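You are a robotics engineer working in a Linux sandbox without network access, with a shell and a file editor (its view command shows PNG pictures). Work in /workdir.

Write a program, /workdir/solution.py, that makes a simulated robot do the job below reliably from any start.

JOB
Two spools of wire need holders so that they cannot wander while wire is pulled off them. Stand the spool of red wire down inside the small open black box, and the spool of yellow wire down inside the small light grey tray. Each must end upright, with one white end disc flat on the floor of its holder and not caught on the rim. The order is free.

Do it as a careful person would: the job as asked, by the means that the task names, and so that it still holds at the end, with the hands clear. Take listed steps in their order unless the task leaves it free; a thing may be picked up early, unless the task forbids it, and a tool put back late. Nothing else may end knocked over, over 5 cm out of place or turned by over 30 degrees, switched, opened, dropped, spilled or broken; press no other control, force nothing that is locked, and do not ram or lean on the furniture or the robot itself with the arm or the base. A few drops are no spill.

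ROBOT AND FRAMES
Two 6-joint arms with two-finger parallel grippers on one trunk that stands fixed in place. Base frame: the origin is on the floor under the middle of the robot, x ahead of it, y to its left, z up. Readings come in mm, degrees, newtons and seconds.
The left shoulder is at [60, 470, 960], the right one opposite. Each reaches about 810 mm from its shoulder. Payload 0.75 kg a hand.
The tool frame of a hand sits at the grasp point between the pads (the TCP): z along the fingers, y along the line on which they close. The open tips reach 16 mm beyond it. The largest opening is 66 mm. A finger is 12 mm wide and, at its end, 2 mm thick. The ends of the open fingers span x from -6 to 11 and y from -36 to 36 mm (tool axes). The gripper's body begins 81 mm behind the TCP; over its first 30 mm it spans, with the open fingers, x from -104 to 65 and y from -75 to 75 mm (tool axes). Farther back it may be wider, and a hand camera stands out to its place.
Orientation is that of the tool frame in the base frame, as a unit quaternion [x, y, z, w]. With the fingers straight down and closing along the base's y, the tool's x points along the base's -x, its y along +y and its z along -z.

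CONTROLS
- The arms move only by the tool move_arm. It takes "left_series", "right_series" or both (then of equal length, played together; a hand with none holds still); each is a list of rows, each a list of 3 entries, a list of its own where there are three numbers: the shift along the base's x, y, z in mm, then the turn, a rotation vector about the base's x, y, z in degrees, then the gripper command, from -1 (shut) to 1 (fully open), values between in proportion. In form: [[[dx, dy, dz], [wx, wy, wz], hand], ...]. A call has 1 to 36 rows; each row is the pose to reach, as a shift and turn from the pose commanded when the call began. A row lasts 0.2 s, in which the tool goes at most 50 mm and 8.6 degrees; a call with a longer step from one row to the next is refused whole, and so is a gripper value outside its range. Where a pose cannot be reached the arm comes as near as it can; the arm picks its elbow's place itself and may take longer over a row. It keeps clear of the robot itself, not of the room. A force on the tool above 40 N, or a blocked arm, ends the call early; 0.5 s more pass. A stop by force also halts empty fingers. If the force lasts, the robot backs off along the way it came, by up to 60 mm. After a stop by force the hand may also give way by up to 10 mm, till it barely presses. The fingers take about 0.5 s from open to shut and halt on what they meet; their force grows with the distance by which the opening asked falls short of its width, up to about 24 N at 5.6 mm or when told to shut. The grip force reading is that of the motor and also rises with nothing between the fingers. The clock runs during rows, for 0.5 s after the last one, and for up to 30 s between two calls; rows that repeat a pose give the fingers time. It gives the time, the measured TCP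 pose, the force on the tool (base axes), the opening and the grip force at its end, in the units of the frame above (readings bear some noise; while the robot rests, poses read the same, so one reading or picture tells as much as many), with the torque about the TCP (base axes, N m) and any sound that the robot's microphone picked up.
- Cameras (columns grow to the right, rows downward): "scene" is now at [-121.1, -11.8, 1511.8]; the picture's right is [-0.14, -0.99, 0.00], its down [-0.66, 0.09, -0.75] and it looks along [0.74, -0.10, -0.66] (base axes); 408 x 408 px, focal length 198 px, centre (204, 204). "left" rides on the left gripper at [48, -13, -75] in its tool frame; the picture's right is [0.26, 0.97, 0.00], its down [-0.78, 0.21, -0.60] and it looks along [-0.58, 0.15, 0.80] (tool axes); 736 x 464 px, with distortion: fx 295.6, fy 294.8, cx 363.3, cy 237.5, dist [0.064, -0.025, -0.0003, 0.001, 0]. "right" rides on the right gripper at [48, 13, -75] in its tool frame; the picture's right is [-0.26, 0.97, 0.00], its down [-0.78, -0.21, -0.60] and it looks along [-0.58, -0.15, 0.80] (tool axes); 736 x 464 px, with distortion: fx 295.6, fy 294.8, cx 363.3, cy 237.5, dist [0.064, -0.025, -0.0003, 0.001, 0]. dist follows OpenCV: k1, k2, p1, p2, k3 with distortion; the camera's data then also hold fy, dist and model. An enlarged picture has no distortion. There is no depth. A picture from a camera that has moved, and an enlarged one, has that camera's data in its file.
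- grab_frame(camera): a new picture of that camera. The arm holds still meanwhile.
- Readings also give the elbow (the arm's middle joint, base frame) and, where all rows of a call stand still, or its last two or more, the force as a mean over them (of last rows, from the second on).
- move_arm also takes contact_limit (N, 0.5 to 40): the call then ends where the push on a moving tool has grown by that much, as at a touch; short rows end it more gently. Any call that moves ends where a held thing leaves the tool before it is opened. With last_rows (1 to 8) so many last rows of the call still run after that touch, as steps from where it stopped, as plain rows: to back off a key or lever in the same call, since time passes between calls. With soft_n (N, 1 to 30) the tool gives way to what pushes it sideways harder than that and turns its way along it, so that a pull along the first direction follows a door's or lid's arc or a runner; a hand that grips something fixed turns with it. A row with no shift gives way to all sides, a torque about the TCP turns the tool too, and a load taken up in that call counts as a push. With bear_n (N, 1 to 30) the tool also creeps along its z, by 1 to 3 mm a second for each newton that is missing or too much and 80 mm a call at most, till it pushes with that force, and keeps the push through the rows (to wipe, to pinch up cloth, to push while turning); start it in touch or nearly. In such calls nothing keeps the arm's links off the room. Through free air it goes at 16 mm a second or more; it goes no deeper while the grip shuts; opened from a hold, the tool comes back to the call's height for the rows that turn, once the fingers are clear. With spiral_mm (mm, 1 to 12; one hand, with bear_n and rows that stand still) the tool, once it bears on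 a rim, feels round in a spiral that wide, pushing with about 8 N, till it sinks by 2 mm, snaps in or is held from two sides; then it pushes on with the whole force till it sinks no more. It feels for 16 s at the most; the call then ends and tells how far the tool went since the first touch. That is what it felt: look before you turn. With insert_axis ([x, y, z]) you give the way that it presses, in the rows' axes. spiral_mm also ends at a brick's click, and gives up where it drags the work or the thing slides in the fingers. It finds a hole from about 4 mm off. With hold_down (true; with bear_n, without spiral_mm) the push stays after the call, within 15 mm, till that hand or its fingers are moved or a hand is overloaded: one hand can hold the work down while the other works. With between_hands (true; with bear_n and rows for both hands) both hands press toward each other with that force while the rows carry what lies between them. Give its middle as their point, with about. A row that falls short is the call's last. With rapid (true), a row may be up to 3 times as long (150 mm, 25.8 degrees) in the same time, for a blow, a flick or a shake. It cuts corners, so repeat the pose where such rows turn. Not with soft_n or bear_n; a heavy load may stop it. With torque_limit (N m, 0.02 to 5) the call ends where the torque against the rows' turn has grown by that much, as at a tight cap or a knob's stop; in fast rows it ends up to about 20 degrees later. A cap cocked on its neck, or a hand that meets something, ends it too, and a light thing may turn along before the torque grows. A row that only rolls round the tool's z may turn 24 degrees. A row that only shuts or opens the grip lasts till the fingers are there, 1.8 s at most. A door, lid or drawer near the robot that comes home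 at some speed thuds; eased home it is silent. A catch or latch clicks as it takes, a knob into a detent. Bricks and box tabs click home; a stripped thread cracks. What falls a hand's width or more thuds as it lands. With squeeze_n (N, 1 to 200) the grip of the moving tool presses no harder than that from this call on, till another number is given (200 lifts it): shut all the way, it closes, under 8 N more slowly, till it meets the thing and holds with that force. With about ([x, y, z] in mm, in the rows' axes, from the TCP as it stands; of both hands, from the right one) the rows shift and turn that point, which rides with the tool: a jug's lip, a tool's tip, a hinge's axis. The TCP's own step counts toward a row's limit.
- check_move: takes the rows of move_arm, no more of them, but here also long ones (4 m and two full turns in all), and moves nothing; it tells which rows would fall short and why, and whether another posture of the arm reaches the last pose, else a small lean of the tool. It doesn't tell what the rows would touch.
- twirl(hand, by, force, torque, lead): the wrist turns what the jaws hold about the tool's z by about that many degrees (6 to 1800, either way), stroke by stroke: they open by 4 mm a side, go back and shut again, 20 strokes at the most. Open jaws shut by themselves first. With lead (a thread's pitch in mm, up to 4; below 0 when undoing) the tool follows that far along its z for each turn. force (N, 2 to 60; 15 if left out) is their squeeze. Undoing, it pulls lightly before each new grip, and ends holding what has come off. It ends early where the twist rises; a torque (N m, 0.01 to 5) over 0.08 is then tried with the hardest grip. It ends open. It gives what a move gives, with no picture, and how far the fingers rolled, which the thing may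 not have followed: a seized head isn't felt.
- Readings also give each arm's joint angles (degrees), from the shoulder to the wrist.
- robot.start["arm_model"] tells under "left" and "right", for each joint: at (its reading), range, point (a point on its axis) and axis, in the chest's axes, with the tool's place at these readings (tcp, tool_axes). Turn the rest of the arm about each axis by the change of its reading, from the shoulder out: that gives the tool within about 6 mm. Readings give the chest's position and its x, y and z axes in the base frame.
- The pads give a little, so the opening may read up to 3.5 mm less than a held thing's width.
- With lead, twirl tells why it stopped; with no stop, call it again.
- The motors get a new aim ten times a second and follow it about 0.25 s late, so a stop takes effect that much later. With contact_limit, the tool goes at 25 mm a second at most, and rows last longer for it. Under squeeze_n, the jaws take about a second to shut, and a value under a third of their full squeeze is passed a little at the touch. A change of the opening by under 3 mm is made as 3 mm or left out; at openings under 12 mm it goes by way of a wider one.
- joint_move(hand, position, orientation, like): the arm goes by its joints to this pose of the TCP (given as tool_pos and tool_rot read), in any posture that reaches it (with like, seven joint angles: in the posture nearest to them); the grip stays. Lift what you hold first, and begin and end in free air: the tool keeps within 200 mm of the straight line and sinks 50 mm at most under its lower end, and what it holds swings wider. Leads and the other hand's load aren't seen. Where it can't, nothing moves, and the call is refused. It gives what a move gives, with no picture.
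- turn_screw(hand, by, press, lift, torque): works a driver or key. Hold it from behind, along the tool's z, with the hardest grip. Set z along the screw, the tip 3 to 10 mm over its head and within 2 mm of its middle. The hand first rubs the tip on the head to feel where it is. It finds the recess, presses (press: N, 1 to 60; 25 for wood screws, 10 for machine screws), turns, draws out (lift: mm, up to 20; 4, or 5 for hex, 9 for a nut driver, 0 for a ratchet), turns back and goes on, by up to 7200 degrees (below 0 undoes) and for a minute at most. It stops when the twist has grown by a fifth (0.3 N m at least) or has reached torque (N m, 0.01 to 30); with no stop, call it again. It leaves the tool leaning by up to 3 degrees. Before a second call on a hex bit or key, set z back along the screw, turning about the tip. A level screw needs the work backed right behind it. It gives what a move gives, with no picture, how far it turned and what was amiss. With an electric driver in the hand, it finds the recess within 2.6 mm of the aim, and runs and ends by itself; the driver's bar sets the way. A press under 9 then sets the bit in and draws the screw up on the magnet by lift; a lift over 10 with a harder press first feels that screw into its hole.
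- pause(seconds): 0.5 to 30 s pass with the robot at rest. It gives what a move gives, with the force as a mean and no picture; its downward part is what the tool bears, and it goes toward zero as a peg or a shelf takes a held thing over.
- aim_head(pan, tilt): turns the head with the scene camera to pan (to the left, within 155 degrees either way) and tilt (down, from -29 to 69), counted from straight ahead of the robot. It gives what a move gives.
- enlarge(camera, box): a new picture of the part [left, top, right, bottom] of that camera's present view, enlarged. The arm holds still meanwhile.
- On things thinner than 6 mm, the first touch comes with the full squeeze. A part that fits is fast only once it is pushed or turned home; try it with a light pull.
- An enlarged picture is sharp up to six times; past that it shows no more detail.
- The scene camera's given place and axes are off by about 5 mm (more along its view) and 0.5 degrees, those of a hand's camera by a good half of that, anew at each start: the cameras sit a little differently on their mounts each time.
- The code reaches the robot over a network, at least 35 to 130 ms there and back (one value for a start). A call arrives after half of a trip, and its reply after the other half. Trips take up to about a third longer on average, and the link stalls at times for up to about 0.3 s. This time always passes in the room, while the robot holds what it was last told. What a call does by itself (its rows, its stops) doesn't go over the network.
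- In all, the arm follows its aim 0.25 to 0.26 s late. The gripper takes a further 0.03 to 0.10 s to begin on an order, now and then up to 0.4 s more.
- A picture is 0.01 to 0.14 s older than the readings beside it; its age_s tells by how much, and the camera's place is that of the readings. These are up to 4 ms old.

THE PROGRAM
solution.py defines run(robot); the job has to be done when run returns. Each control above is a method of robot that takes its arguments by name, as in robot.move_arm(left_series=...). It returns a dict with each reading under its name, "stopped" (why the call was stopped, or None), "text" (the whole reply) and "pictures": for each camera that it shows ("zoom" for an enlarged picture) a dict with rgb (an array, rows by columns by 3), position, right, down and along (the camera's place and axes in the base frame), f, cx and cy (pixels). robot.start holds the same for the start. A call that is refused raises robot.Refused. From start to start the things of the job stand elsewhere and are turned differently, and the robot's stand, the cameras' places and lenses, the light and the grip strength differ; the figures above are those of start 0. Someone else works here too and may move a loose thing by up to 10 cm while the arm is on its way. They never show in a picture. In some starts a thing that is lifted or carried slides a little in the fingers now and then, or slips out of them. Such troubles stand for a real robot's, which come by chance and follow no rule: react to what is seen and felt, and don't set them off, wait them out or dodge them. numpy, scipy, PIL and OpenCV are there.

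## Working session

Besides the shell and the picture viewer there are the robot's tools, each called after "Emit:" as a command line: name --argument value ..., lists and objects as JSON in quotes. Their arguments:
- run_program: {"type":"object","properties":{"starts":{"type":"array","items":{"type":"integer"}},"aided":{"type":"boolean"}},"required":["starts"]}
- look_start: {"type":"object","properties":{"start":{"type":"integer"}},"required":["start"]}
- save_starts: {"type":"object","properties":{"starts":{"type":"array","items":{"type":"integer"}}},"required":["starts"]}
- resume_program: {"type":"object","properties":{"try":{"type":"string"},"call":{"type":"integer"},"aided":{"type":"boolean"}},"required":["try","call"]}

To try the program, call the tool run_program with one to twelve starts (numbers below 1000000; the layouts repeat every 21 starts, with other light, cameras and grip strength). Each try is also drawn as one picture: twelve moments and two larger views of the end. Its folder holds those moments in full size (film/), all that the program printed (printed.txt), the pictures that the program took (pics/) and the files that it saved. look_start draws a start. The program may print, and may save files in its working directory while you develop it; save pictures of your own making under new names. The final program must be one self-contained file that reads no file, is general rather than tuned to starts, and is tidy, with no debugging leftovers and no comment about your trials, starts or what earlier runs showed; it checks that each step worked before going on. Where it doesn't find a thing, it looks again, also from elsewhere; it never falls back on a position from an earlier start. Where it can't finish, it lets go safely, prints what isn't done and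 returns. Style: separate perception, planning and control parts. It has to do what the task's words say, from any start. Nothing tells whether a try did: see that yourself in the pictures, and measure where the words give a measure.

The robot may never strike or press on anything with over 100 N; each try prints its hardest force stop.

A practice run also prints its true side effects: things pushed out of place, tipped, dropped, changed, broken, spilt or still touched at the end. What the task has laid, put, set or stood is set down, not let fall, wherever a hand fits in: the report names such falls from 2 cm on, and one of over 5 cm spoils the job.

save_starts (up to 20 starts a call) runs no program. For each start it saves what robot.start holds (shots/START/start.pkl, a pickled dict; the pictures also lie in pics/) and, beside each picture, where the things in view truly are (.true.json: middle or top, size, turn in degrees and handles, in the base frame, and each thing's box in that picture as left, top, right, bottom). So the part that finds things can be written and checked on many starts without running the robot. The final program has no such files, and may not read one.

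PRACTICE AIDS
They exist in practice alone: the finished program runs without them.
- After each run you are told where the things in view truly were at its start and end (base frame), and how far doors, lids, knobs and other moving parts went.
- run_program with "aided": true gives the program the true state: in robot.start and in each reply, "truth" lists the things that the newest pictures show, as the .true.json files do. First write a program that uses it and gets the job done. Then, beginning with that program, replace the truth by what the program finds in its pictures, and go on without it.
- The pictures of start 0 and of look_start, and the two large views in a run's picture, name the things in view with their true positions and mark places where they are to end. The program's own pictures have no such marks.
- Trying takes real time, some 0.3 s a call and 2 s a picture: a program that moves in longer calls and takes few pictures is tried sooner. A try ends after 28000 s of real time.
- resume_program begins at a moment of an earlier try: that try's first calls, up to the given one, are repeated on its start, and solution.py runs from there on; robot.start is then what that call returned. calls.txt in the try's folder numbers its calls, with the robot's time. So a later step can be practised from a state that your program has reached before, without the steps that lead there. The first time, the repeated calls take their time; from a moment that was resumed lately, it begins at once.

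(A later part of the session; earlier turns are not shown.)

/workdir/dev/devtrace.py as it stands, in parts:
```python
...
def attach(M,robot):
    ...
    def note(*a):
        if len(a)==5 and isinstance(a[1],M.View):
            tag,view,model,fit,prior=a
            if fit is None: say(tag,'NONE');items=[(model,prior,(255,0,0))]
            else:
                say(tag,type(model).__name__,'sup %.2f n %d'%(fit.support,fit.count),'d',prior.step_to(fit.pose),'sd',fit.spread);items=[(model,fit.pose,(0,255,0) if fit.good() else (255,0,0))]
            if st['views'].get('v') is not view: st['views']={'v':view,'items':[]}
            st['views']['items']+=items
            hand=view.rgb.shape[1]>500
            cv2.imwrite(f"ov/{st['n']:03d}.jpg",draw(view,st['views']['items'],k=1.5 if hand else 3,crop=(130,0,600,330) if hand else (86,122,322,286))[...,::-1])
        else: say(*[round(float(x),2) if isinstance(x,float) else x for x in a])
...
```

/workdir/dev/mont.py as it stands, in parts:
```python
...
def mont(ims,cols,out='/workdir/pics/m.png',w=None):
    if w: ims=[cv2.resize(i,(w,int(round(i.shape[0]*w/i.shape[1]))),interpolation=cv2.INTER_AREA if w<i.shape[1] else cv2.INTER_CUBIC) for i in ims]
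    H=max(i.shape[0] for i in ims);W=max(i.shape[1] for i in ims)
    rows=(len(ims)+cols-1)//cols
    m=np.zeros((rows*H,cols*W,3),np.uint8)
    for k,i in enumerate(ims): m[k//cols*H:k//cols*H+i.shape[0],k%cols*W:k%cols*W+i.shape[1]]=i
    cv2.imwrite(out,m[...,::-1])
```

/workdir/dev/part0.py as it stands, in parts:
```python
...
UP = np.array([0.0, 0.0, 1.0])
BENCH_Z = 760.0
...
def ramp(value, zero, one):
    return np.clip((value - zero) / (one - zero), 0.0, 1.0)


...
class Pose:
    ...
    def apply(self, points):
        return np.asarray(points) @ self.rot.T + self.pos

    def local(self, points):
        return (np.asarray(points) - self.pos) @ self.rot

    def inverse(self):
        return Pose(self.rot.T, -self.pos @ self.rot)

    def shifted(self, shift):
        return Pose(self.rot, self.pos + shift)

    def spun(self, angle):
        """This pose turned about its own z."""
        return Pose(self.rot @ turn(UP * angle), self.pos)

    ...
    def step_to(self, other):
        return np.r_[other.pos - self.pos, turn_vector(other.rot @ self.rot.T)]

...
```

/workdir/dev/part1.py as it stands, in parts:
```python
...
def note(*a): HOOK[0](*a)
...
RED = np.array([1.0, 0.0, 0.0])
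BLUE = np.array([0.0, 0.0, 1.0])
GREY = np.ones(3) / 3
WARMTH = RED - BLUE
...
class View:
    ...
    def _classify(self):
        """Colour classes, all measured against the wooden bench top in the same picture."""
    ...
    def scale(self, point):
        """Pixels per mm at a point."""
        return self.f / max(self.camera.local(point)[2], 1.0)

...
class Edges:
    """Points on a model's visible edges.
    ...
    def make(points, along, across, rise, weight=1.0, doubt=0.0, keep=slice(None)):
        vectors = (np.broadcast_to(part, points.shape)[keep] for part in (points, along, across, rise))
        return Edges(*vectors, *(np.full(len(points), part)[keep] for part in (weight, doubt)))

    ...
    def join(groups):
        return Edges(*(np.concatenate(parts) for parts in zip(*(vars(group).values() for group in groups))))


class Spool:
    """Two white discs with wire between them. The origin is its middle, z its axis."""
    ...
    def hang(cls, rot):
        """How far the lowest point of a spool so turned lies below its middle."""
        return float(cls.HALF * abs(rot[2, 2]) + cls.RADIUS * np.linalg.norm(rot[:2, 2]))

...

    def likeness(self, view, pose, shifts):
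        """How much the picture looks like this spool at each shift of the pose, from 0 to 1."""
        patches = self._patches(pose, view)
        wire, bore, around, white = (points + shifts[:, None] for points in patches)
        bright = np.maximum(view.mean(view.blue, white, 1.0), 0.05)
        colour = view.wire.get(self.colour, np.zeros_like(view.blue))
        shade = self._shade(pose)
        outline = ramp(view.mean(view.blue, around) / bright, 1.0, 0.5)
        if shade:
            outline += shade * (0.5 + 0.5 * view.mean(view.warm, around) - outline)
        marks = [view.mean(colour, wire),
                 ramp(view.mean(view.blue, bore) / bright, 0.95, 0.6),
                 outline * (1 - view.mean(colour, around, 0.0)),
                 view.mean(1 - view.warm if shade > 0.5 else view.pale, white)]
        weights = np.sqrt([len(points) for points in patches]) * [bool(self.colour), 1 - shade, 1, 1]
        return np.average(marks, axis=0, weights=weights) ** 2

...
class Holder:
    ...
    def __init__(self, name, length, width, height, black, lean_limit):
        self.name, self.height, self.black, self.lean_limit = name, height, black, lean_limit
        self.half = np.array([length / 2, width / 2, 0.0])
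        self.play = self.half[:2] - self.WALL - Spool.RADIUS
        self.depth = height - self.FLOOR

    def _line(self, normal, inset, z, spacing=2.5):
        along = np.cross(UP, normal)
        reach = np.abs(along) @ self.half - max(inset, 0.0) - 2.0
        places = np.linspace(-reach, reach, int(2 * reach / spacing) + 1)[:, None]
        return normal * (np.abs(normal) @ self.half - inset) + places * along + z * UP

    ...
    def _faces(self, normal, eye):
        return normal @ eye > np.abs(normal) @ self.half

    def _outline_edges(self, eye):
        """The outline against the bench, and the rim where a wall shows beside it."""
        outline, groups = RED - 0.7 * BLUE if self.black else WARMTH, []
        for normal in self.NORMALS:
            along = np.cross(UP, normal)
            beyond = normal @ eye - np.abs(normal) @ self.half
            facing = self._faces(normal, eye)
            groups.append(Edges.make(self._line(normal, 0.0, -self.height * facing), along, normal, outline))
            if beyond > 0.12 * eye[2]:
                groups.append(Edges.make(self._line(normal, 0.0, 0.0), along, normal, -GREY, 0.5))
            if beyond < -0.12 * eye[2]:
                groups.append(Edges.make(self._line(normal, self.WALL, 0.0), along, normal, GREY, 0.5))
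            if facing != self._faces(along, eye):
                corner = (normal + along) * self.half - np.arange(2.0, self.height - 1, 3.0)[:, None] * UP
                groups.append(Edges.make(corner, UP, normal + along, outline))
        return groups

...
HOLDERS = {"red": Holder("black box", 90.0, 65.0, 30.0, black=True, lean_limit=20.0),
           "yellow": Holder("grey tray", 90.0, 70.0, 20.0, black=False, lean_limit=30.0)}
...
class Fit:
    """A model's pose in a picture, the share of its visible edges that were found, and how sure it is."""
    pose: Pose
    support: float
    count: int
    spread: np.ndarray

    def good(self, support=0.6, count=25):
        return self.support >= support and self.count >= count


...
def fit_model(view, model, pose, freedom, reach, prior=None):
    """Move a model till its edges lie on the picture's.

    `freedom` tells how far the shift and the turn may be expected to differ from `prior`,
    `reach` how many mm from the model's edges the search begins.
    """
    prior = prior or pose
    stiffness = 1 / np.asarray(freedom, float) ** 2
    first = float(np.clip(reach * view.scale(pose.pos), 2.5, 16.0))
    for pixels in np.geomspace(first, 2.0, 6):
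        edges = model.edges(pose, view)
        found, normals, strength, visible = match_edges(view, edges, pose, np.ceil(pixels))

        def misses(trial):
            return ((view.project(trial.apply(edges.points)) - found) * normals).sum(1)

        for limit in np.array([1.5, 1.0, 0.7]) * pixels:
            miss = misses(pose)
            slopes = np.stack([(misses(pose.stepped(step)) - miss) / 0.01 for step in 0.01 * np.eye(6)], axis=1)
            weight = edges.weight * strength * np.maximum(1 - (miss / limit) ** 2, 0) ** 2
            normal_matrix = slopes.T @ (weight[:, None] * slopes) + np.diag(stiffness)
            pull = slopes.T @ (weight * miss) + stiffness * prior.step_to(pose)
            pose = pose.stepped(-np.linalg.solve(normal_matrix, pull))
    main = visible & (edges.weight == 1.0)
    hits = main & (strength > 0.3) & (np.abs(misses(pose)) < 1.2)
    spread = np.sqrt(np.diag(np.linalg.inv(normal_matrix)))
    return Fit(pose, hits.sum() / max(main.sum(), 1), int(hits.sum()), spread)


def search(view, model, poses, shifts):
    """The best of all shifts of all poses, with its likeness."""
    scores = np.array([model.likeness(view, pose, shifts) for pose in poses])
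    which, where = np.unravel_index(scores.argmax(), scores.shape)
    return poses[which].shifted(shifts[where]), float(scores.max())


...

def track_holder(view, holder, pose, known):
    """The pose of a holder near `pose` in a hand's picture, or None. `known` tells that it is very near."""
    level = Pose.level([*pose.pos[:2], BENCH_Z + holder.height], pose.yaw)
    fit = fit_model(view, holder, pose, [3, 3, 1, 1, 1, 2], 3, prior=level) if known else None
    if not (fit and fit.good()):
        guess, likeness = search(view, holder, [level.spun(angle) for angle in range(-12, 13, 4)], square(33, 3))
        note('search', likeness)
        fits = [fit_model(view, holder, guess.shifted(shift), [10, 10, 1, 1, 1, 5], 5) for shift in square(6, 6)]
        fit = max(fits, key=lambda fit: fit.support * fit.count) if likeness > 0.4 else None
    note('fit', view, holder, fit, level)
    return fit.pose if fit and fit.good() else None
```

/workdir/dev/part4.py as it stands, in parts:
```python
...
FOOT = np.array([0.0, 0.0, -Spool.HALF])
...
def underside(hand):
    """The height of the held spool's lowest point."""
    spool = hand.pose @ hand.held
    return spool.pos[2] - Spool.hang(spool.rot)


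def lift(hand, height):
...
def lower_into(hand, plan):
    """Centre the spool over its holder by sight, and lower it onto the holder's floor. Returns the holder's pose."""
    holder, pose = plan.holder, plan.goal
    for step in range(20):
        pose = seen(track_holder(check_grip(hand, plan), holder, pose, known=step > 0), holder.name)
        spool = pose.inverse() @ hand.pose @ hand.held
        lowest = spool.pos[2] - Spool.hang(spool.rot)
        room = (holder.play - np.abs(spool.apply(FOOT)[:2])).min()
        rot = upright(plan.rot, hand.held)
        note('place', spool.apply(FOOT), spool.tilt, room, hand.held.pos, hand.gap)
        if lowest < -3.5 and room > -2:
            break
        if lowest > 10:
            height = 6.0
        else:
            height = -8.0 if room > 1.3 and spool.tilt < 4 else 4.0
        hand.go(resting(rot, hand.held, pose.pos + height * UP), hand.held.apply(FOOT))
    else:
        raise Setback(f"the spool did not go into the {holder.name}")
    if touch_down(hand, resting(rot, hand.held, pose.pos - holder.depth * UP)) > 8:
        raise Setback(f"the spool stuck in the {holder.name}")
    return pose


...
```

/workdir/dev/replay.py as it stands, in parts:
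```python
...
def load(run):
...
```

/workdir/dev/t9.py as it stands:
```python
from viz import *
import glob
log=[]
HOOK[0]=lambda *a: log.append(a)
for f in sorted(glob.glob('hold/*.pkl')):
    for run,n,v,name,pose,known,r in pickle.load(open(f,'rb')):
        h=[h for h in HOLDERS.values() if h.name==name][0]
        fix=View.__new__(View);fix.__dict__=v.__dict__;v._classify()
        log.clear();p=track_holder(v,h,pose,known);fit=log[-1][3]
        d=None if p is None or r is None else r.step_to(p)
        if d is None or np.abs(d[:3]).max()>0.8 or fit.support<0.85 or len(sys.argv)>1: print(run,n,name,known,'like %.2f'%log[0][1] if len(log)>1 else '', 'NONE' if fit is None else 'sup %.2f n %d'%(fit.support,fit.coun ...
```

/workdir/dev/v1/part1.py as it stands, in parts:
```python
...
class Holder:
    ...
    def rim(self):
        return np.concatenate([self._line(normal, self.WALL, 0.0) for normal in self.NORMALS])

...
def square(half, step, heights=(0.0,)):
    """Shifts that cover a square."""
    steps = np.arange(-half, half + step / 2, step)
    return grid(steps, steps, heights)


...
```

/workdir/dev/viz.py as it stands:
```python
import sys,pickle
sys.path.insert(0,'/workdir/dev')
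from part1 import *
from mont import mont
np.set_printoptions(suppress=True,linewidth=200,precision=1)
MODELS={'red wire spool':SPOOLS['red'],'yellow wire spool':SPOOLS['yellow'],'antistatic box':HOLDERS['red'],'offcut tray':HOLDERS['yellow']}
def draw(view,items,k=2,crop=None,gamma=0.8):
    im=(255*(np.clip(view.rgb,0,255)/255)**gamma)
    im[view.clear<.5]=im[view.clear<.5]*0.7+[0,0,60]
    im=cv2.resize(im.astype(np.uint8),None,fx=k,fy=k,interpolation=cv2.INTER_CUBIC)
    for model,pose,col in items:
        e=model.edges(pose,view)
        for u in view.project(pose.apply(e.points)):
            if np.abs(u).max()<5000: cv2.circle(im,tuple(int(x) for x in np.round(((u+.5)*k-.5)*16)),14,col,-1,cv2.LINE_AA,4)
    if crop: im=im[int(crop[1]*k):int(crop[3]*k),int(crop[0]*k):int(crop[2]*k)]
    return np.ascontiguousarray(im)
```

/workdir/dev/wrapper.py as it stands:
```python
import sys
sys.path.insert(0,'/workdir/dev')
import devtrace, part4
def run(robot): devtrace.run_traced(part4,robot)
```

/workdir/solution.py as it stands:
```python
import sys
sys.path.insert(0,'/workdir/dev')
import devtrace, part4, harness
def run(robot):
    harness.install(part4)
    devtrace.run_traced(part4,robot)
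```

View /workdir/pics/m.png

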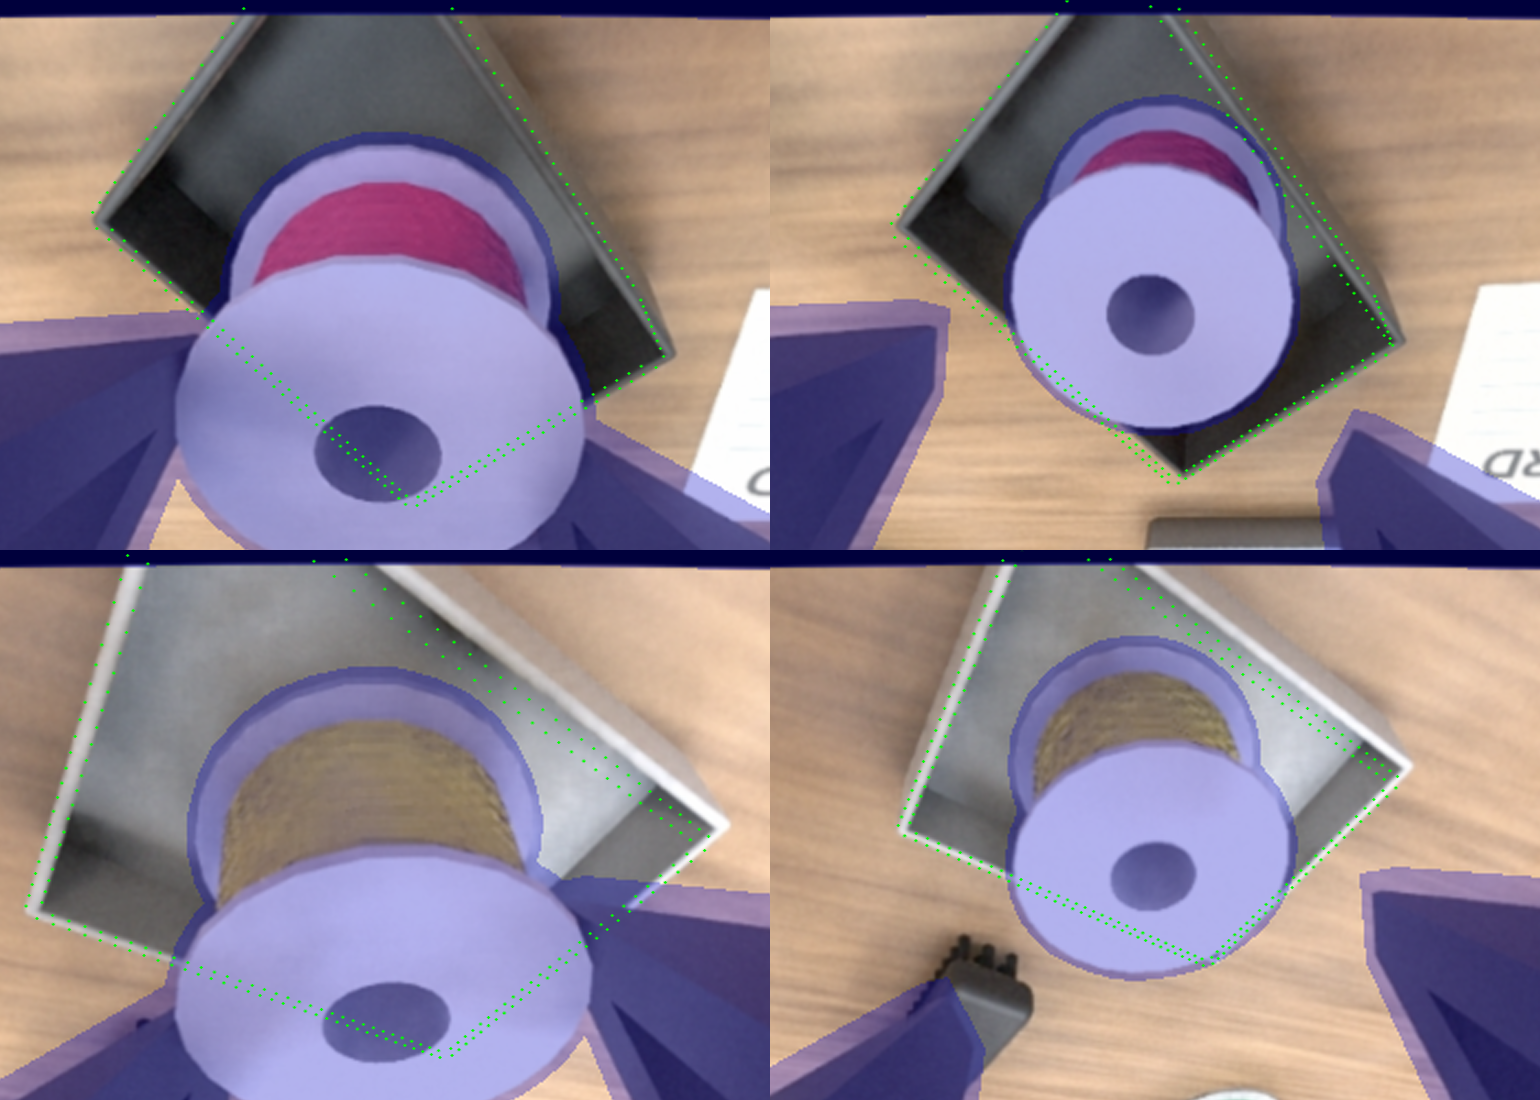

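```bash
cd /workdir/dev; python3 - <<'E'
s=open('part1.py').read()
a=s.index("    def _outline_edges(self, eye):")
b=s.index("    def likeness(self, view, pose, shifts):\n        \"\"\"How much the picture looks like this holder")
s=s[:a]+'''    def _outline_edges(self, normal, eye):
        """One side's outline against the bench, and its rim where a wall shows beside it."""
        along = np.cross(UP, normal)
        beyond = normal @ eye - np.abs(normal) @ self.half
        facing = self._faces(normal, eye)
        yield Edges.make(self._line(normal, 0.0, -self.height * facing), along, normal, self.toward_bench)
        if beyond > 0.12 * eye[2]:
            yield Edges.make(self._line(normal, 0.0, 0.0), along, normal, -GREY, 0.5)
        if beyond < -0.12 * eye[2]:
            yield Edges.make(self._line(normal, self.WALL, 0.0), along, normal, GREY, 0.5)
        if facing != self._faces(along, eye):
            corner = (normal + along) * self.half - np.arange(2.0, self.height - 1, 3.0)[:, None] * UP
            yield Edges.make(corner, UP, normal + along, self.toward_bench)

    def _rim_edges(self, normal, eye):
        """Both edges of one side's rim. The walls mirror the bench, so from close by these are the surer ones."""
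        along, outer = np.cross(UP, normal), self._line(normal, 0.0, 0.0)
        yield Edges.make(self._line(normal, self.WALL, 0.0), along, normal, GREY, 0.5)
        if not self.black:
            yield Edges.make(outer, along, normal, -BLUE)
        elif not self._faces(normal, eye):
            yield Edges.make(outer, along, normal, self.toward_bench)
        else:
            yield Edges.make(outer, along, normal, self.toward_bench, doubt=0.5)
            yield Edges.make(outer - self.height * UP, along, normal, self.toward_bench, 0.5)

    def edges(self, pose, view):
        side_edges = self._rim_edges if view.scale(pose.pos) > 1.2 else self._outline_edges
        eye = pose.local(view.camera.pos)
        return Edges.join([group for normal in self.NORMALS for group in side_edges(normal, eye)])

'''+s[b:]
s=s.replace('''        self.depth = height - self.FLOOR
''','''        self.depth = height - self.FLOOR
        self.toward_bench = RED - 0.7 * BLUE if black else WARMTH
''')
s=s.replace('''    """A model's pose in a picture, the share of its visible edges that were found, and how sure it is."""
    pose: Pose
    support: float
    count: int
    spread: np.ndarray
''','''    """A model's pose in a picture, the share and number of its main edge points found, and the worth of all."""
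    pose: Pose
    support: float
    count: int
    merit: float
''')
s=s.replace('''    main = visible & (edges.weight == 1.0)
    hits = main & (strength > 0.3) & (np.abs(misses(pose)) < 1.2)
    spread = np.sqrt(np.diag(np.linalg.inv(normal_matrix)))
    return Fit(pose, hits.sum() / max(main.sum(), 1), int(hits.sum()), spread)
''','''    miss, main = np.abs(misses(pose)), visible & (edges.weight == 1.0)
    hits = int((main & (strength > 0.3) & (miss < 1.2)).sum())
    merit = (edges.weight * (strength * ramp(miss, 1.5, 0.3) - 0.3 * visible)).sum()
    return Fit(pose, hits / max(main.sum(), 1), hits, merit - 0.5 * stiffness @ prior.step_to(pose) ** 2)
''')
a=s.index("def track_holder(")
s=s[:a]+'''def track_holder(view, holder, pose, known):
    """The pose of a holder near `pose` in a hand's picture, or None. `known` tells that it is very near."""
    def best_fit(guess, spacing):
        fits = (fit_model(view, holder, guess.shifted(shift), [10, 10, 1, 1, 1, 5], 0.8 * spacing, prior=guess)
                for shift in square(spacing, spacing))
        return max(fits, key=lambda fit: fit.merit)

    level = Pose.level([*pose.pos[:2], BENCH_Z + holder.height], pose.yaw)
    fit = best_fit(level, 3.5) if known else None
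    if not (fit and fit.good()):
        guess, likeness = search(view, holder, [level.spun(angle) for angle in range(-12, 13, 4)], square(33, 3))
        note('search', likeness)
        fit = best_fit(guess, 6.0) if likeness > 0.35 else None
    note('fit', view, holder, fit, level)
    return fit.pose if fit and fit.good() else None
'''
open('part1.py','w').write(s)
d=open('devtrace.py').read().replace("'sd',fit.spread","'merit %.0f'%fit.merit")
open('devtrace.py','w').write(d)
E
time python3 t9.py; python3 - <<'E'
from viz import *
ims=[]
for f,ns in (('010_start21',(22,31)),('014_start50',(93,98))):
  for run,n,v,name,pose,known,r in pickle.load(open(f'hold/{f}.pkl','rb')):
    if n in ns:
        h=[h for h in HOLDERS.values() if h.name==name][0];v._classify()
        p=track_holder(v,h,pose,known)
        ims.append(draw(v,[(h,p,(0,255,0))],k=2.2,crop=(190,0,540,250),gamma=.7))
mont(ims,2)
E
```

```text
009_start30 22 black box False like 0.68 sup 0.98 n 44 was True d [-0.8  0.2  0.2 -0.3 -1.4 -0. ] z -0.8
009_start30 52 grey tray True  sup 0.98 n 62 was True d [-1.3  0.8  1.1 -1.1 -0.4  0. ] z -0.2
010_start21 20 black box False like 0.86 sup 0.75 n 46 was True d [ 0.6 -0.9 -0.8 -0.  -0.9 -0.5] z -1.3
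010_start21 22 black box True  sup 0.95 n 56 was True d [-1.4  2.3  1.9 -0.9  2.7  0.2] z -0.1
010_start21 24 black box True  sup 0.95 n 55 was True d [-1.4  2.6  2.  -1.   3.   0.2] z 0.8
010_start21 26 black box True  sup 1.00 n 58 was True d [-1.6  2.5  1.8 -0.7  2.5  0.1] z 0.2
010_start21 31 black box True  sup 0.98 n 89 was True d [-1.3  2.   0.6  1.1  1.8  0.7] z -0.6
010_start21 49 grey tray False like 0.52 sup 1.00 n 40 was True d [-1.2 -2.7  2.  -0.6  0.4 -1.5] z 0.7
010_start26 24 black box True  sup 1.00 n 59 was True d [-0.3 -1.1 -0.6  2.1  0.2 -0.6] z -0.7
010_start26 29 black box True  sup 0.89 n 88 was True d [ 0.4  0.9  1.4  1.1  1.4 -0.4] z 0.2
010_start29 22 black box False like 0.73 sup 0.98 n 62 was True d [-1.1  0.1 -0.5  1.  -2.1 -0.1] z -0.3
010_start29 26 black box True  sup 0.98 n 59 was True d [-0.1  0.9  0.3 -1.6 -0.5 -0.1] z 0.3
010_start31 22 black box True  sup 1.00 n 61 was True d [ 1.4 -0.8 -0.   0.  -0.   0. ] z -0.4
010_start31 26 black box True  sup 1.00 n 59 was True d [ 1.2 -0.7  0.6 -1.1 -1.1 -0.2] z -0.1
010_start31 33 black box True  sup 0.88 n 86 was True d [-1.5  1.1  1.  -2.5 -2.4 -0.2] z 0.5
013_start27 20 black box False like 0.74 sup 1.00 n 63 was True d [ 1.  -0.4 -0.3  1.6  1.8  0.2] z -1.0
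013_start27 81 black box False like 0.75 sup 1.00 n 64 was True d [ 1.1 -0.4 -0.3  1.5  1.9  0.2] z -0.8
013_start27 83 black box True  sup 1.00 n 65 was True d [ 0.9 -0.3 -0.4  1.5  1.6  0.3] z -1.0
013_start27 90 black box True  sup 0.85 n 84 was True d [-0.7  0.2  0.2 -0.  -1.3  0.1] z -0.6
014_start43 30 black box False like 0.45 sup 0.00 n 0 was False d None z None
014_start43 57 black box False like 0.73 sup 0.98 n 48 was False d None z -0.2
014_start44 67 black box False like 0.75 sup 0.97 n 67 was True d [ 1.2 -0.4 -0.4  1.2  2.2  0.2] z -0.5
014_start47 72 black box True  sup 0.96 n 94 was True d [ 0.4  0.9  1.   0.6  1.2 -0.3] z -0.5
014_start50 40 grey tray False like 0.49 sup 1.00 n 65 was True d [-0.1  1.6  1.3 -0.7  0.5 -0. ] z -1.6
014_start50 89 grey tray False like 0.61 sup 0.98 n 49 was True d [-1.6 -0.1  1.2 -1.   0.1  0.4] z -0.9
014_start50 91 grey tray True  sup 0.98 n 60 was True d [-3.9  0.3  2.3 -2.  -1.2  0.1] z -0.7
014_start50 93 grey tray True  sup 1.00 n 60 was True d [-4.3  0.4  2.1 -1.8 -1.5  0.1] z -0.7
014_start50 98 grey tray True  sup 0.97 n 72 was True d [-5.2 -1.7  4.6 -2.2 -0.2  0.1] z -0.7
014_start50 116 black box False like 0.74 sup 1.00 n 45 was True d [-0.2 -1.4 -0.4  2.3 -0.5 -0.3] z -1.3
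014_start50 118 black box True  sup 0.88 n 56 was True d [-0.1  1.  -0.1 -2.  -1.  -0. ] z 0.8
014_start50 120 black box True  sup 0.94 n 62 was True d [-0.   0.9  0.3 -1.8 -0.4 -0.1] z 0.7
014_start50 122 black box True  sup 0.95 n 59 was True d [-0.1  0.9 -0.1 -1.8 -0.9 -0.1] z 0.8
real	0m14.546s
user	0m14.183s
sys	0m0.362s
```

View /workdir/pics/m.png

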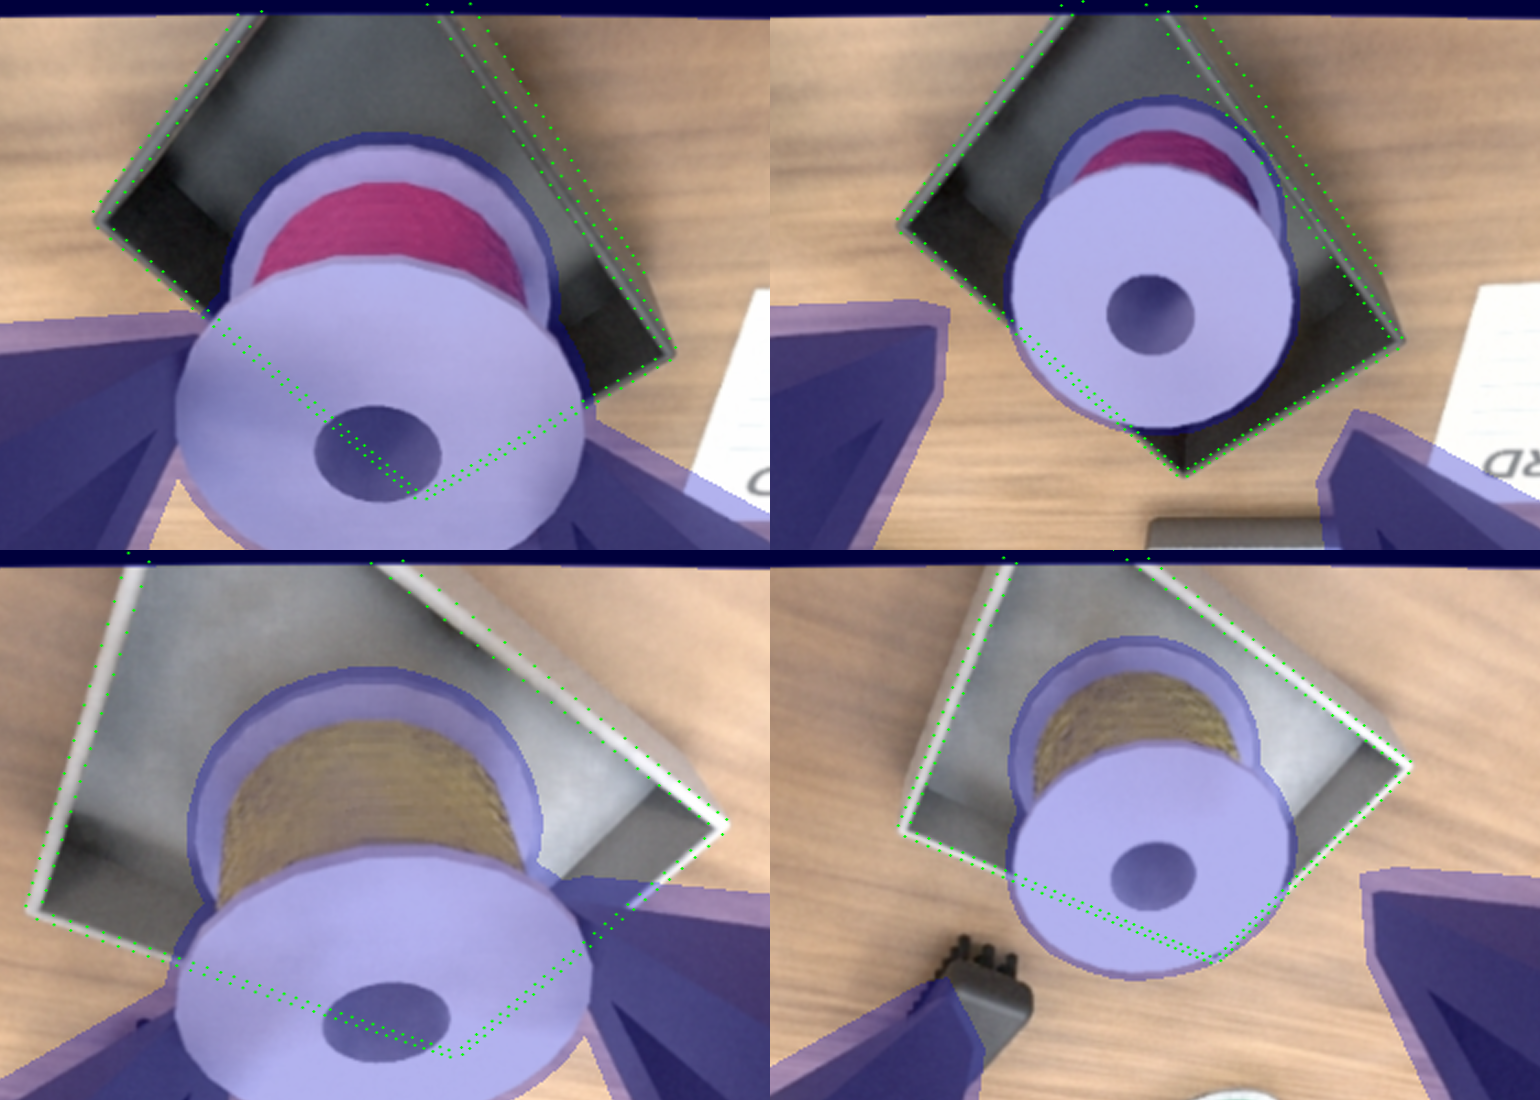

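```bash
cd /workdir/dev; python3 - <<'E'
p=open('part4.py').read()
p=p.replace('''        spool = pose.inverse() @ hand.pose @ hand.held
        lowest = spool.pos[2] - Spool.hang(spool.rot)
        room = (holder.play - np.abs(spool.apply(FOOT)[:2])).min()
''','''        spool = hand.pose @ hand.held
        lowest = underside(hand) - pose.pos[2]
        room = (holder.play - np.abs(pose.local(spool.apply(FOOT))[:2])).min()
''').replace("note('place', spool.apply(FOOT), spool.tilt,","note('place', pose.local(spool.apply(FOOT)), spool.tilt,").replace("room > 1.3 and spool.tilt < 4","room > 1.3 and spool.tilt < 3")
open('part4.py','w').write(p)
E
cat > fin.py <<'E'
"""final offsets from the truth in aided runs"""
import sys,glob,pickle,numpy as np,re
np.set_printoptions(precision=1,suppress=True)
for d in sorted(sum((glob.glob('/workdir/runs/'+a+'*') for a in sys.argv[1:]),[]),key=lambda s:(s.split('_')[0],len(s),s)):
    recs=pickle.load(open(d+'/recs.pkl','rb'));first={};last={}
    for n,kw,o in recs:
        for t in o.get('truth',[]):
            if 'centre' in t: first.setdefault(t['name'],t);last[t['name']]=t
    out=[]
    for s,h in (('red wire spool','antistatic box'),('yellow wire spool','offcut tray')):
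        if s in last and h in last:
            y=np.radians(last[h]['yaw']);v=np.subtract(last[s]['centre'],last[h]['centre'])
            out.append(f"{s[:3]} off {np.array([v[0]*np.cos(y)+v[1]*np.sin(y),-v[0]*np.sin(y)+v[1]*np.cos(y)])} z {last[s]['centre'][2]} tilt {last[s].get('tilt')} moved {np.linalg.norm(np.subtract(last[h]['centre'],first[h]['centre'])):.0f}")
    L=open(d+'/log.txt').read()
    print(d.split('/')[-1],' | '.join(out),'| slips',L.count('left the tool'),'places',L.count('] place'),'picks',L.count('pick miss'))
E
cp wrapper.py ../solution.py
```

```text
(no output)
```

Emit:
run_program --starts '[42,45,48,52,64,70,71,68]' --aided true

```text
start 42: the program ran to its end; ended at 144 s after 94 calls; force stops 0; side effects: none; picture: runs/015_start42/film.png
truly, at the start (base frame, mm): red wire spool middle [426.0, 179.0, 779.0], turned 85.0 degrees; antistatic box top [568.0, 145.0, 762.0], turned -142.0 degrees; yellow wire spool middle [510.0, 23.0, 779.0], turned 119.0 degrees; offcut tray top [528.0, -206.0, 762.0], turned -178.0 degrees; offcut tray middle [528.0, -206.0, 770.0], turned -178.0 degrees; antistatic box middle [568.0, 145.0, 775.0], turned -142.0 degrees; antistatic brush middle [670.0, -115.0, 773.0], turned -15.0 degrees; antistatic box lid middle [660.0, -230.0, 764.0], turned -90.0 degrees; index card middle [625.0, 285.0, 760.0], turned -90.0 degrees
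truly, at the end (base frame, mm): red wire spool middle [571.0, 148.0, 781.0], turned 81.0 degrees; antistatic box top [568.0, 146.0, 762.0], turned -142.0 degrees; yellow wire spool middle [530.0, -210.0, 781.0], turned 90.0 degrees; offcut tray top [529.0, -210.0, 762.0], turned -179.0 degrees; offcut tray middle [529.0, -210.0, 770.0], turned -179.0 degrees
truly, parts that move: flux remover spray trigger turns from 0 (shut) to 20 (open) degrees: -0 at the start, -0 to -0 on the way, -0 at the end
red spool: the spool is not to be seen where it was
yellow spool: stopped in row 14 (right hand): the held thing left the tool; the commanded pose is now the measured one
red spool in the black box: done
yellow spool in the grey tray: done

start 45: the program ran to its end; ended at 88 s after 61 calls; force stops 0; side effects: none; picture: runs/015_start45/film.png
truly, at the start (base frame, mm): red wire spool middle [351.0, 206.0, 779.0], turned 8.0 degrees; antistatic box top [474.0, 152.0, 762.0], turned -34.0 degrees; yellow wire spool middle [322.0, -32.0, 779.0], turned -76.0 degrees; offcut tray top [417.0, -138.0, 762.0], turned 16.0 degrees; offcut tray middle [417.0, -138.0, 770.0], turned 16.0 degrees; antistatic box middle [474.0, 152.0, 775.0], turned -34.0 degrees; antistatic box lid middle [560.0, -180.0, 764.0], turned -90.0 degrees; antistatic brush middle [570.0, -65.0, 773.0], turned -15.0 degrees; flux remover spray trigger middle [695.0, -46.0, 940.0], turned to -0.0 degrees (shut 0.0, open 20.0); index card middle [525.0, 335.0, 760.0], turned -90.0 degrees; green wire spool middle [615.0, 70.0, 779.0], turned -90.0 degrees; ink pad middle [640.0, 235.0, 768.0], turned -90.0 degrees; cable offcut middle [393.0, 480.0, 762.0], turned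 -90.0 degrees; flux remover spray middle [705.0, -75.0, 872.0], turned -70.0 degrees; cable offcut middle [423.0, 480.0, 762.0], turned -90.0 degrees; cable offcut middle [453.0, 480.0, 762.0], turned -90.0 degrees
truly, at the end (base frame, mm): red wire spool middle [474.0, 151.0, 781.0], turned -46.0 degrees; antistatic box top [474.0, 152.0, 762.0], turned -34.0 degrees; yellow wire spool middle [418.0, -137.0, 781.0], turned -94.0 degrees; offcut tray top [417.0, -138.0, 762.0], turned 16.0 degrees; index card middle [525.0, 335.0, 760.0], turned -90.0 degrees; offcut tray middle [417.0, -138.0, 770.0], turned 16.0 degrees; antistatic box middle [474.0, 152.0, 775.0], turned -34.0 degrees; antistatic box lid middle [560.0, -180.0, 764.0], turned -90.0 degrees; rubber stamp middle [640.0, 350.0, 799.0], turned -90.0 degrees
truly, parts that move: flux remover spray trigger turns from 0 (shut) to 20 (open) degrees: -0 at the start, -0 to -0 on the way, -0 at the end
red spool in the black box: done
yellow spool in the grey tray: done

start 48: the program ran to its end; ended at 285 s after 183 calls; force stops 0; side effects: spool red tipped; picture: runs/015_start48/film.png
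truly, at the start (base frame, mm): red wire spool middle [334.0, 41.0, 779.0], turned 4.0 degrees; antistatic box top [429.0, 115.0, 762.0], turned 68.0 degrees; yellow wire spool middle [252.0, -48.0, 779.0], turned 149.0 degrees; offcut tray top [376.0, -198.0, 762.0], turned 75.0 degrees; offcut tray middle [376.0, -198.0, 770.0], turned 75.0 degrees; antistatic box middle [429.0, 115.0, 775.0], turned 68.0 degrees; antistatic box lid middle [560.0, -230.0, 764.0], turned -90.0 degrees; antistatic brush middle [570.0, -115.0, 773.0], turned -15.0 degrees; flux remover spray trigger middle [694.0, -96.0, 940.0], turned to -0.0 degrees (shut 0.0, open 20.0); index card middle [525.0, 285.0, 760.0], turned -90.0 degrees; cable offcut middle [393.0, 430.0, 762.0], turned -90.0 degrees; flux remover spray middle [705.0, -125.0, 872.0], turned -70.0 degrees; cable offcut middle [423.0, 430.0, 762.0], turned -90.0 degrees; ink pad middle [640.0, 185.0, 768.0], turned -90.0 degrees; green wire spool middle [615.0, 20.0, 779.0], turned -90.0 degrees; cable offcut middle [453.0, 430.0, 762.0], turned -90.0 degrees
truly, at the end (base frame, mm): red wire spool middle [438.0, 111.0, 781.0], turned 154.0 degrees; antistatic box top [437.0, 112.0, 762.0], turned 69.0 degrees; yellow wire spool middle [376.0, -196.0, 781.0], turned 136.0 degrees; offcut tray top [375.0, -198.0, 762.0], turned 75.0 degrees; offcut tray middle [375.0, -198.0, 770.0], turned 75.0 degrees; index card middle [525.0, 285.0, 760.0], turned -90.0 degrees; antistatic box middle [437.0, 112.0, 775.0], turned 69.0 degrees; antistatic box lid middle [560.0, -230.0, 764.0], turned -90.0 degrees
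truly, parts that move: flux remover spray trigger turns from 0 (shut) to 20 (open) degrees: -0 at the start, -0 to -0 on the way, -0 at the end
red spool: the spool is not to be seen where it was
yellow spool: the grey tray is not to be seen where it was
red spool: stopped in row 11 (left hand): the held thing left the tool; the commanded pose is now the measured one
yellow spool: stopped in row 12 (right hand): the held thing left the tool; the commanded pose is now the measured one
red spool in the black box: done
yellow spool in the grey tray: done

start 52: the program ran to its end; ended at 91 s after 63 calls; force stops 0; side effects: none; picture: runs/015_start52/film.png
truly, at the start (base frame, mm): red wire spool middle [281.0, 57.0, 779.0], turned -134.0 degrees; antistatic box top [486.0, 120.0, 762.0], turned 62.0 degrees; yellow wire spool middle [362.0, -111.0, 779.0], turned 100.0 degrees; offcut tray top [459.0, -23.0, 762.0], turned -80.0 degrees; antistatic box middle [486.0, 120.0, 775.0], turned 62.0 degrees; offcut tray middle [459.0, -23.0, 770.0], turned -80.0 degrees; antistatic brush middle [570.0, -65.0, 773.0], turned -15.0 degrees; antistatic box lid middle [560.0, -180.0, 764.0], turned -90.0 degrees; flux remover spray trigger middle [695.0, -46.0, 940.0], turned to -0.0 degrees (shut 0.0, open 20.0); green wire spool middle [615.0, 70.0, 779.0], turned -90.0 degrees; index card middle [525.0, 335.0, 760.0], turned -90.0 degrees; ink pad middle [640.0, 235.0, 768.0], turned -90.0 degrees; flux remover spray middle [705.0, -75.0, 872.0], turned -70.0 degrees; sponge middle [685.0, -185.0, 776.0]; cable offcut middle [393.0, 480.0, 762.0], turned -90.0 degrees; rubber stamp middle [640.0, 350.0, 799.0], turned -90.0 degrees
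truly, at the end (base frame, mm): red wire spool middle [488.0, 122.0, 781.0], turned -105.0 degrees; antistatic box top [486.0, 120.0, 762.0], turned 62.0 degrees; yellow wire spool middle [460.0, -22.0, 781.0], turned 100.0 degrees; offcut tray top [459.0, -23.0, 762.0], turned -80.0 degrees; index card middle [525.0, 335.0, 760.0], turned -90.0 degrees; antistatic box middle [486.0, 120.0, 775.0], turned 62.0 degrees; antistatic box lid middle [560.0, -180.0, 764.0], turned -90.0 degrees
truly, parts that move: flux remover spray trigger turns from 0 (shut) to 20 (open) degrees: -0 at the start, -0 to -0 on the way, -0 at the end
red spool in the black box: done
yellow spool in the grey tray: done

start 64: the program ran to its end; ended at 88 s after 61 calls; force stops 0; side effects: none; picture: runs/015_start64/film.png
truly, at the start (base frame, mm): red wire spool middle [348.0, 184.0, 779.0], turned -88.0 degrees; antistatic box top [510.0, 219.0, 762.0], turned 27.0 degrees; yellow wire spool middle [323.0, -40.0, 779.0], turned 57.0 degrees; offcut tray top [487.0, -85.0, 762.0], turned 76.0 degrees; offcut tray middle [487.0, -85.0, 770.0], turned 76.0 degrees; antistatic box middle [510.0, 219.0, 775.0], turned 27.0 degrees; index card middle [575.0, 335.0, 760.0], turned -90.0 degrees; antistatic brush middle [620.0, -65.0, 773.0], turned -15.0 degrees; antistatic box lid middle [610.0, -180.0, 764.0], turned -90.0 degrees; cable offcut middle [443.0, 480.0, 762.0], turned -90.0 degrees; cable offcut middle [473.0, 480.0, 762.0], turned -90.0 degrees; ink pad middle [690.0, 235.0, 768.0], turned -90.0 degrees; green wire spool middle [665.0, 70.0, 779.0], turned -90.0 degrees; rubber stamp middle [690.0, 350.0, 799.0], turned -90.0 degrees
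truly, at the end (base frame, mm): red wire spool middle [510.0, 219.0, 781.0], turned -82.0 degrees; antistatic box top [510.0, 219.0, 762.0], turned 27.0 degrees; yellow wire spool middle [488.0, -84.0, 781.0], turned 34.0 degrees; offcut tray top [487.0, -85.0, 762.0], turned 76.0 degrees; antistatic box middle [510.0, 219.0, 775.0], turned 27.0 degrees; index card middle [575.0, 335.0, 760.0], turned -90.0 degrees
red spool in the black box: done
yellow spool in the grey tray: done

start 70: the program ran to its end; ended at 88 s after 62 calls; force stops 0; side effects: none; picture: runs/015_start70/film.png
truly, at the start (base frame, mm): red wire spool middle [456.0, 232.0, 779.0], turned 87.0 degrees; antistatic box top [391.0, 114.0, 762.0], turned -156.0 degrees; yellow wire spool middle [333.0, -61.0, 779.0], turned -81.0 degrees; offcut tray top [482.0, -92.0, 762.0], turned 41.0 degrees; antistatic box middle [391.0, 114.0, 775.0], turned -156.0 degrees; index card middle [575.0, 335.0, 760.0], turned -90.0 degrees; ink pad middle [690.0, 235.0, 768.0], turned -90.0 degrees; cable offcut middle [443.0, 480.0, 762.0], turned -90.0 degrees; cable offcut middle [473.0, 480.0, 762.0], turned -90.0 degrees; green wire spool middle [665.0, 70.0, 779.0], turned -90.0 degrees; offcut tray middle [482.0, -92.0, 770.0], turned 41.0 degrees; rubber stamp middle [690.0, 350.0, 799.0], turned -90.0 degrees; antistatic brush middle [620.0, -65.0, 773.0], turned -15.0 degrees; flux remover spray trigger middle [745.0, -46.0, 940.0], turned to -0.0 degrees (shut 0.0, open 20.0); black patched board middle [800.0, 210.0, 764.0], turned -96.0 degrees
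truly, at the end (base frame, mm): red wire spool middle [391.0, 113.0, 781.0], turned 76.0 degrees; antistatic box top [391.0, 114.0, 762.0], turned -156.0 degrees; yellow wire spool middle [481.0, -92.0, 781.0], turned -92.0 degrees; offcut tray top [482.0, -92.0, 762.0], turned 41.0 degrees; antistatic box middle [391.0, 114.0, 775.0], turned -156.0 degrees; index card middle [575.0, 335.0, 760.0], turned -90.0 degrees; offcut tray middle [482.0, -92.0, 770.0], turned 41.0 degrees
truly, parts that move: flux remover spray trigger turns from 0 (shut) to 20 (open) degrees: -0 at the start, -0 to -0 on the way, -0 at the end
red spool in the black box: done
yellow spool in the grey tray: done

start 71: the program ran to its end; ended at 90 s after 61 calls; force stops 0; side effects: none; picture: runs/015_start71/film.png
truly, at the start (base frame, mm): red wire spool middle [392.0, 75.0, 779.0], turned 107.0 degrees; antistatic box top [543.0, 173.0, 762.0], turned -1.0 degrees; yellow wire spool middle [388.0, -79.0, 779.0], turned -140.0 degrees; offcut tray top [504.0, -32.0, 762.0], turned 79.0 degrees; offcut tray middle [504.0, -32.0, 770.0], turned 79.0 degrees; antistatic box middle [543.0, 173.0, 775.0], turned -1.0 degrees; antistatic brush middle [620.0, -65.0, 773.0], turned -15.0 degrees; antistatic box lid middle [610.0, -180.0, 764.0], turned -90.0 degrees; index card middle [575.0, 335.0, 760.0], turned -90.0 degrees; flux remover spray trigger middle [745.0, -46.0, 940.0], turned to -0.0 degrees (shut 0.0, open 20.0); green wire spool middle [665.0, 70.0, 779.0], turned -90.0 degrees
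truly, at the end (base frame, mm): red wire spool middle [544.0, 172.0, 781.0], turned 88.0 degrees; antistatic box top [543.0, 173.0, 762.0], turned -1.0 degrees; yellow wire spool middle [504.0, -32.0, 781.0], turned -145.0 degrees; offcut tray top [504.0, -32.0, 762.0], turned 79.0 degrees; index card middle [575.0, 335.0, 760.0], turned -90.0 degrees; antistatic box middle [543.0, 173.0, 775.0], turned -1.0 degrees
truly, parts that move: flux remover spray trigger turns from 0 (shut) to 20 (open) degrees: -0 at the start, -0 to -0 on the way, -0 at the end
red spool in the black box: done
yellow spool in the grey tray: done

start 68: the program ran to its end; ended at 90 s after 61 calls; force stops 0; side effects: none; picture: runs/015_start68/film.png
truly, at the start (base frame, mm): red wire spool middle [351.0, 152.0, 779.0], turned -90.0 degrees; antistatic box top [529.0, 136.0, 762.0], turned 167.0 degrees; yellow wire spool middle [307.0, -149.0, 779.0], turned 137.0 degrees; offcut tray top [490.0, -142.0, 762.0], turned -176.0 degrees; offcut tray middle [490.0, -142.0, 770.0], turned -176.0 degrees; antistatic box middle [529.0, 136.0, 775.0], turned 167.0 degrees; antistatic box lid middle [610.0, -230.0, 764.0], turned -90.0 degrees; antistatic brush middle [620.0, -115.0, 773.0], turned -15.0 degrees; index card middle [575.0, 285.0, 760.0], turned -90.0 degrees; flux remover spray trigger middle [744.0, -96.0, 940.0], turned to -0.0 degrees (shut 0.0, open 20.0); cable offcut middle [443.0, 430.0, 762.0], turned -90.0 degrees; green wire spool middle [665.0, 20.0, 779.0], turned -90.0 degrees; ink pad middle [690.0, 185.0, 768.0], turned -90.0 degrees; flux remover spray middle [755.0, -125.0, 872.0], turned -70.0 degrees
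truly, at the end (base frame, mm): red wire spool middle [531.0, 135.0, 781.0], turned -144.0 degrees; antistatic box top [529.0, 136.0, 762.0], turned 167.0 degrees; yellow wire spool middle [490.0, -142.0, 781.0], turned 114.0 degrees; offcut tray top [490.0, -142.0, 762.0], turned -176.0 degrees; offcut tray middle [490.0, -142.0, 770.0], turned -176.0 degrees; index card middle [575.0, 285.0, 760.0], turned -90.0 degrees; antistatic box middle [529.0, 136.0, 775.0], turned 167.0 degrees
truly, parts that move: flux remover spray trigger turns from 0 (shut) to 20 (open) degrees: -0 at the start, -0 to -0 on the way, -0 at the end
red spool in the black box: done
yellow spool in the grey tray: done
```

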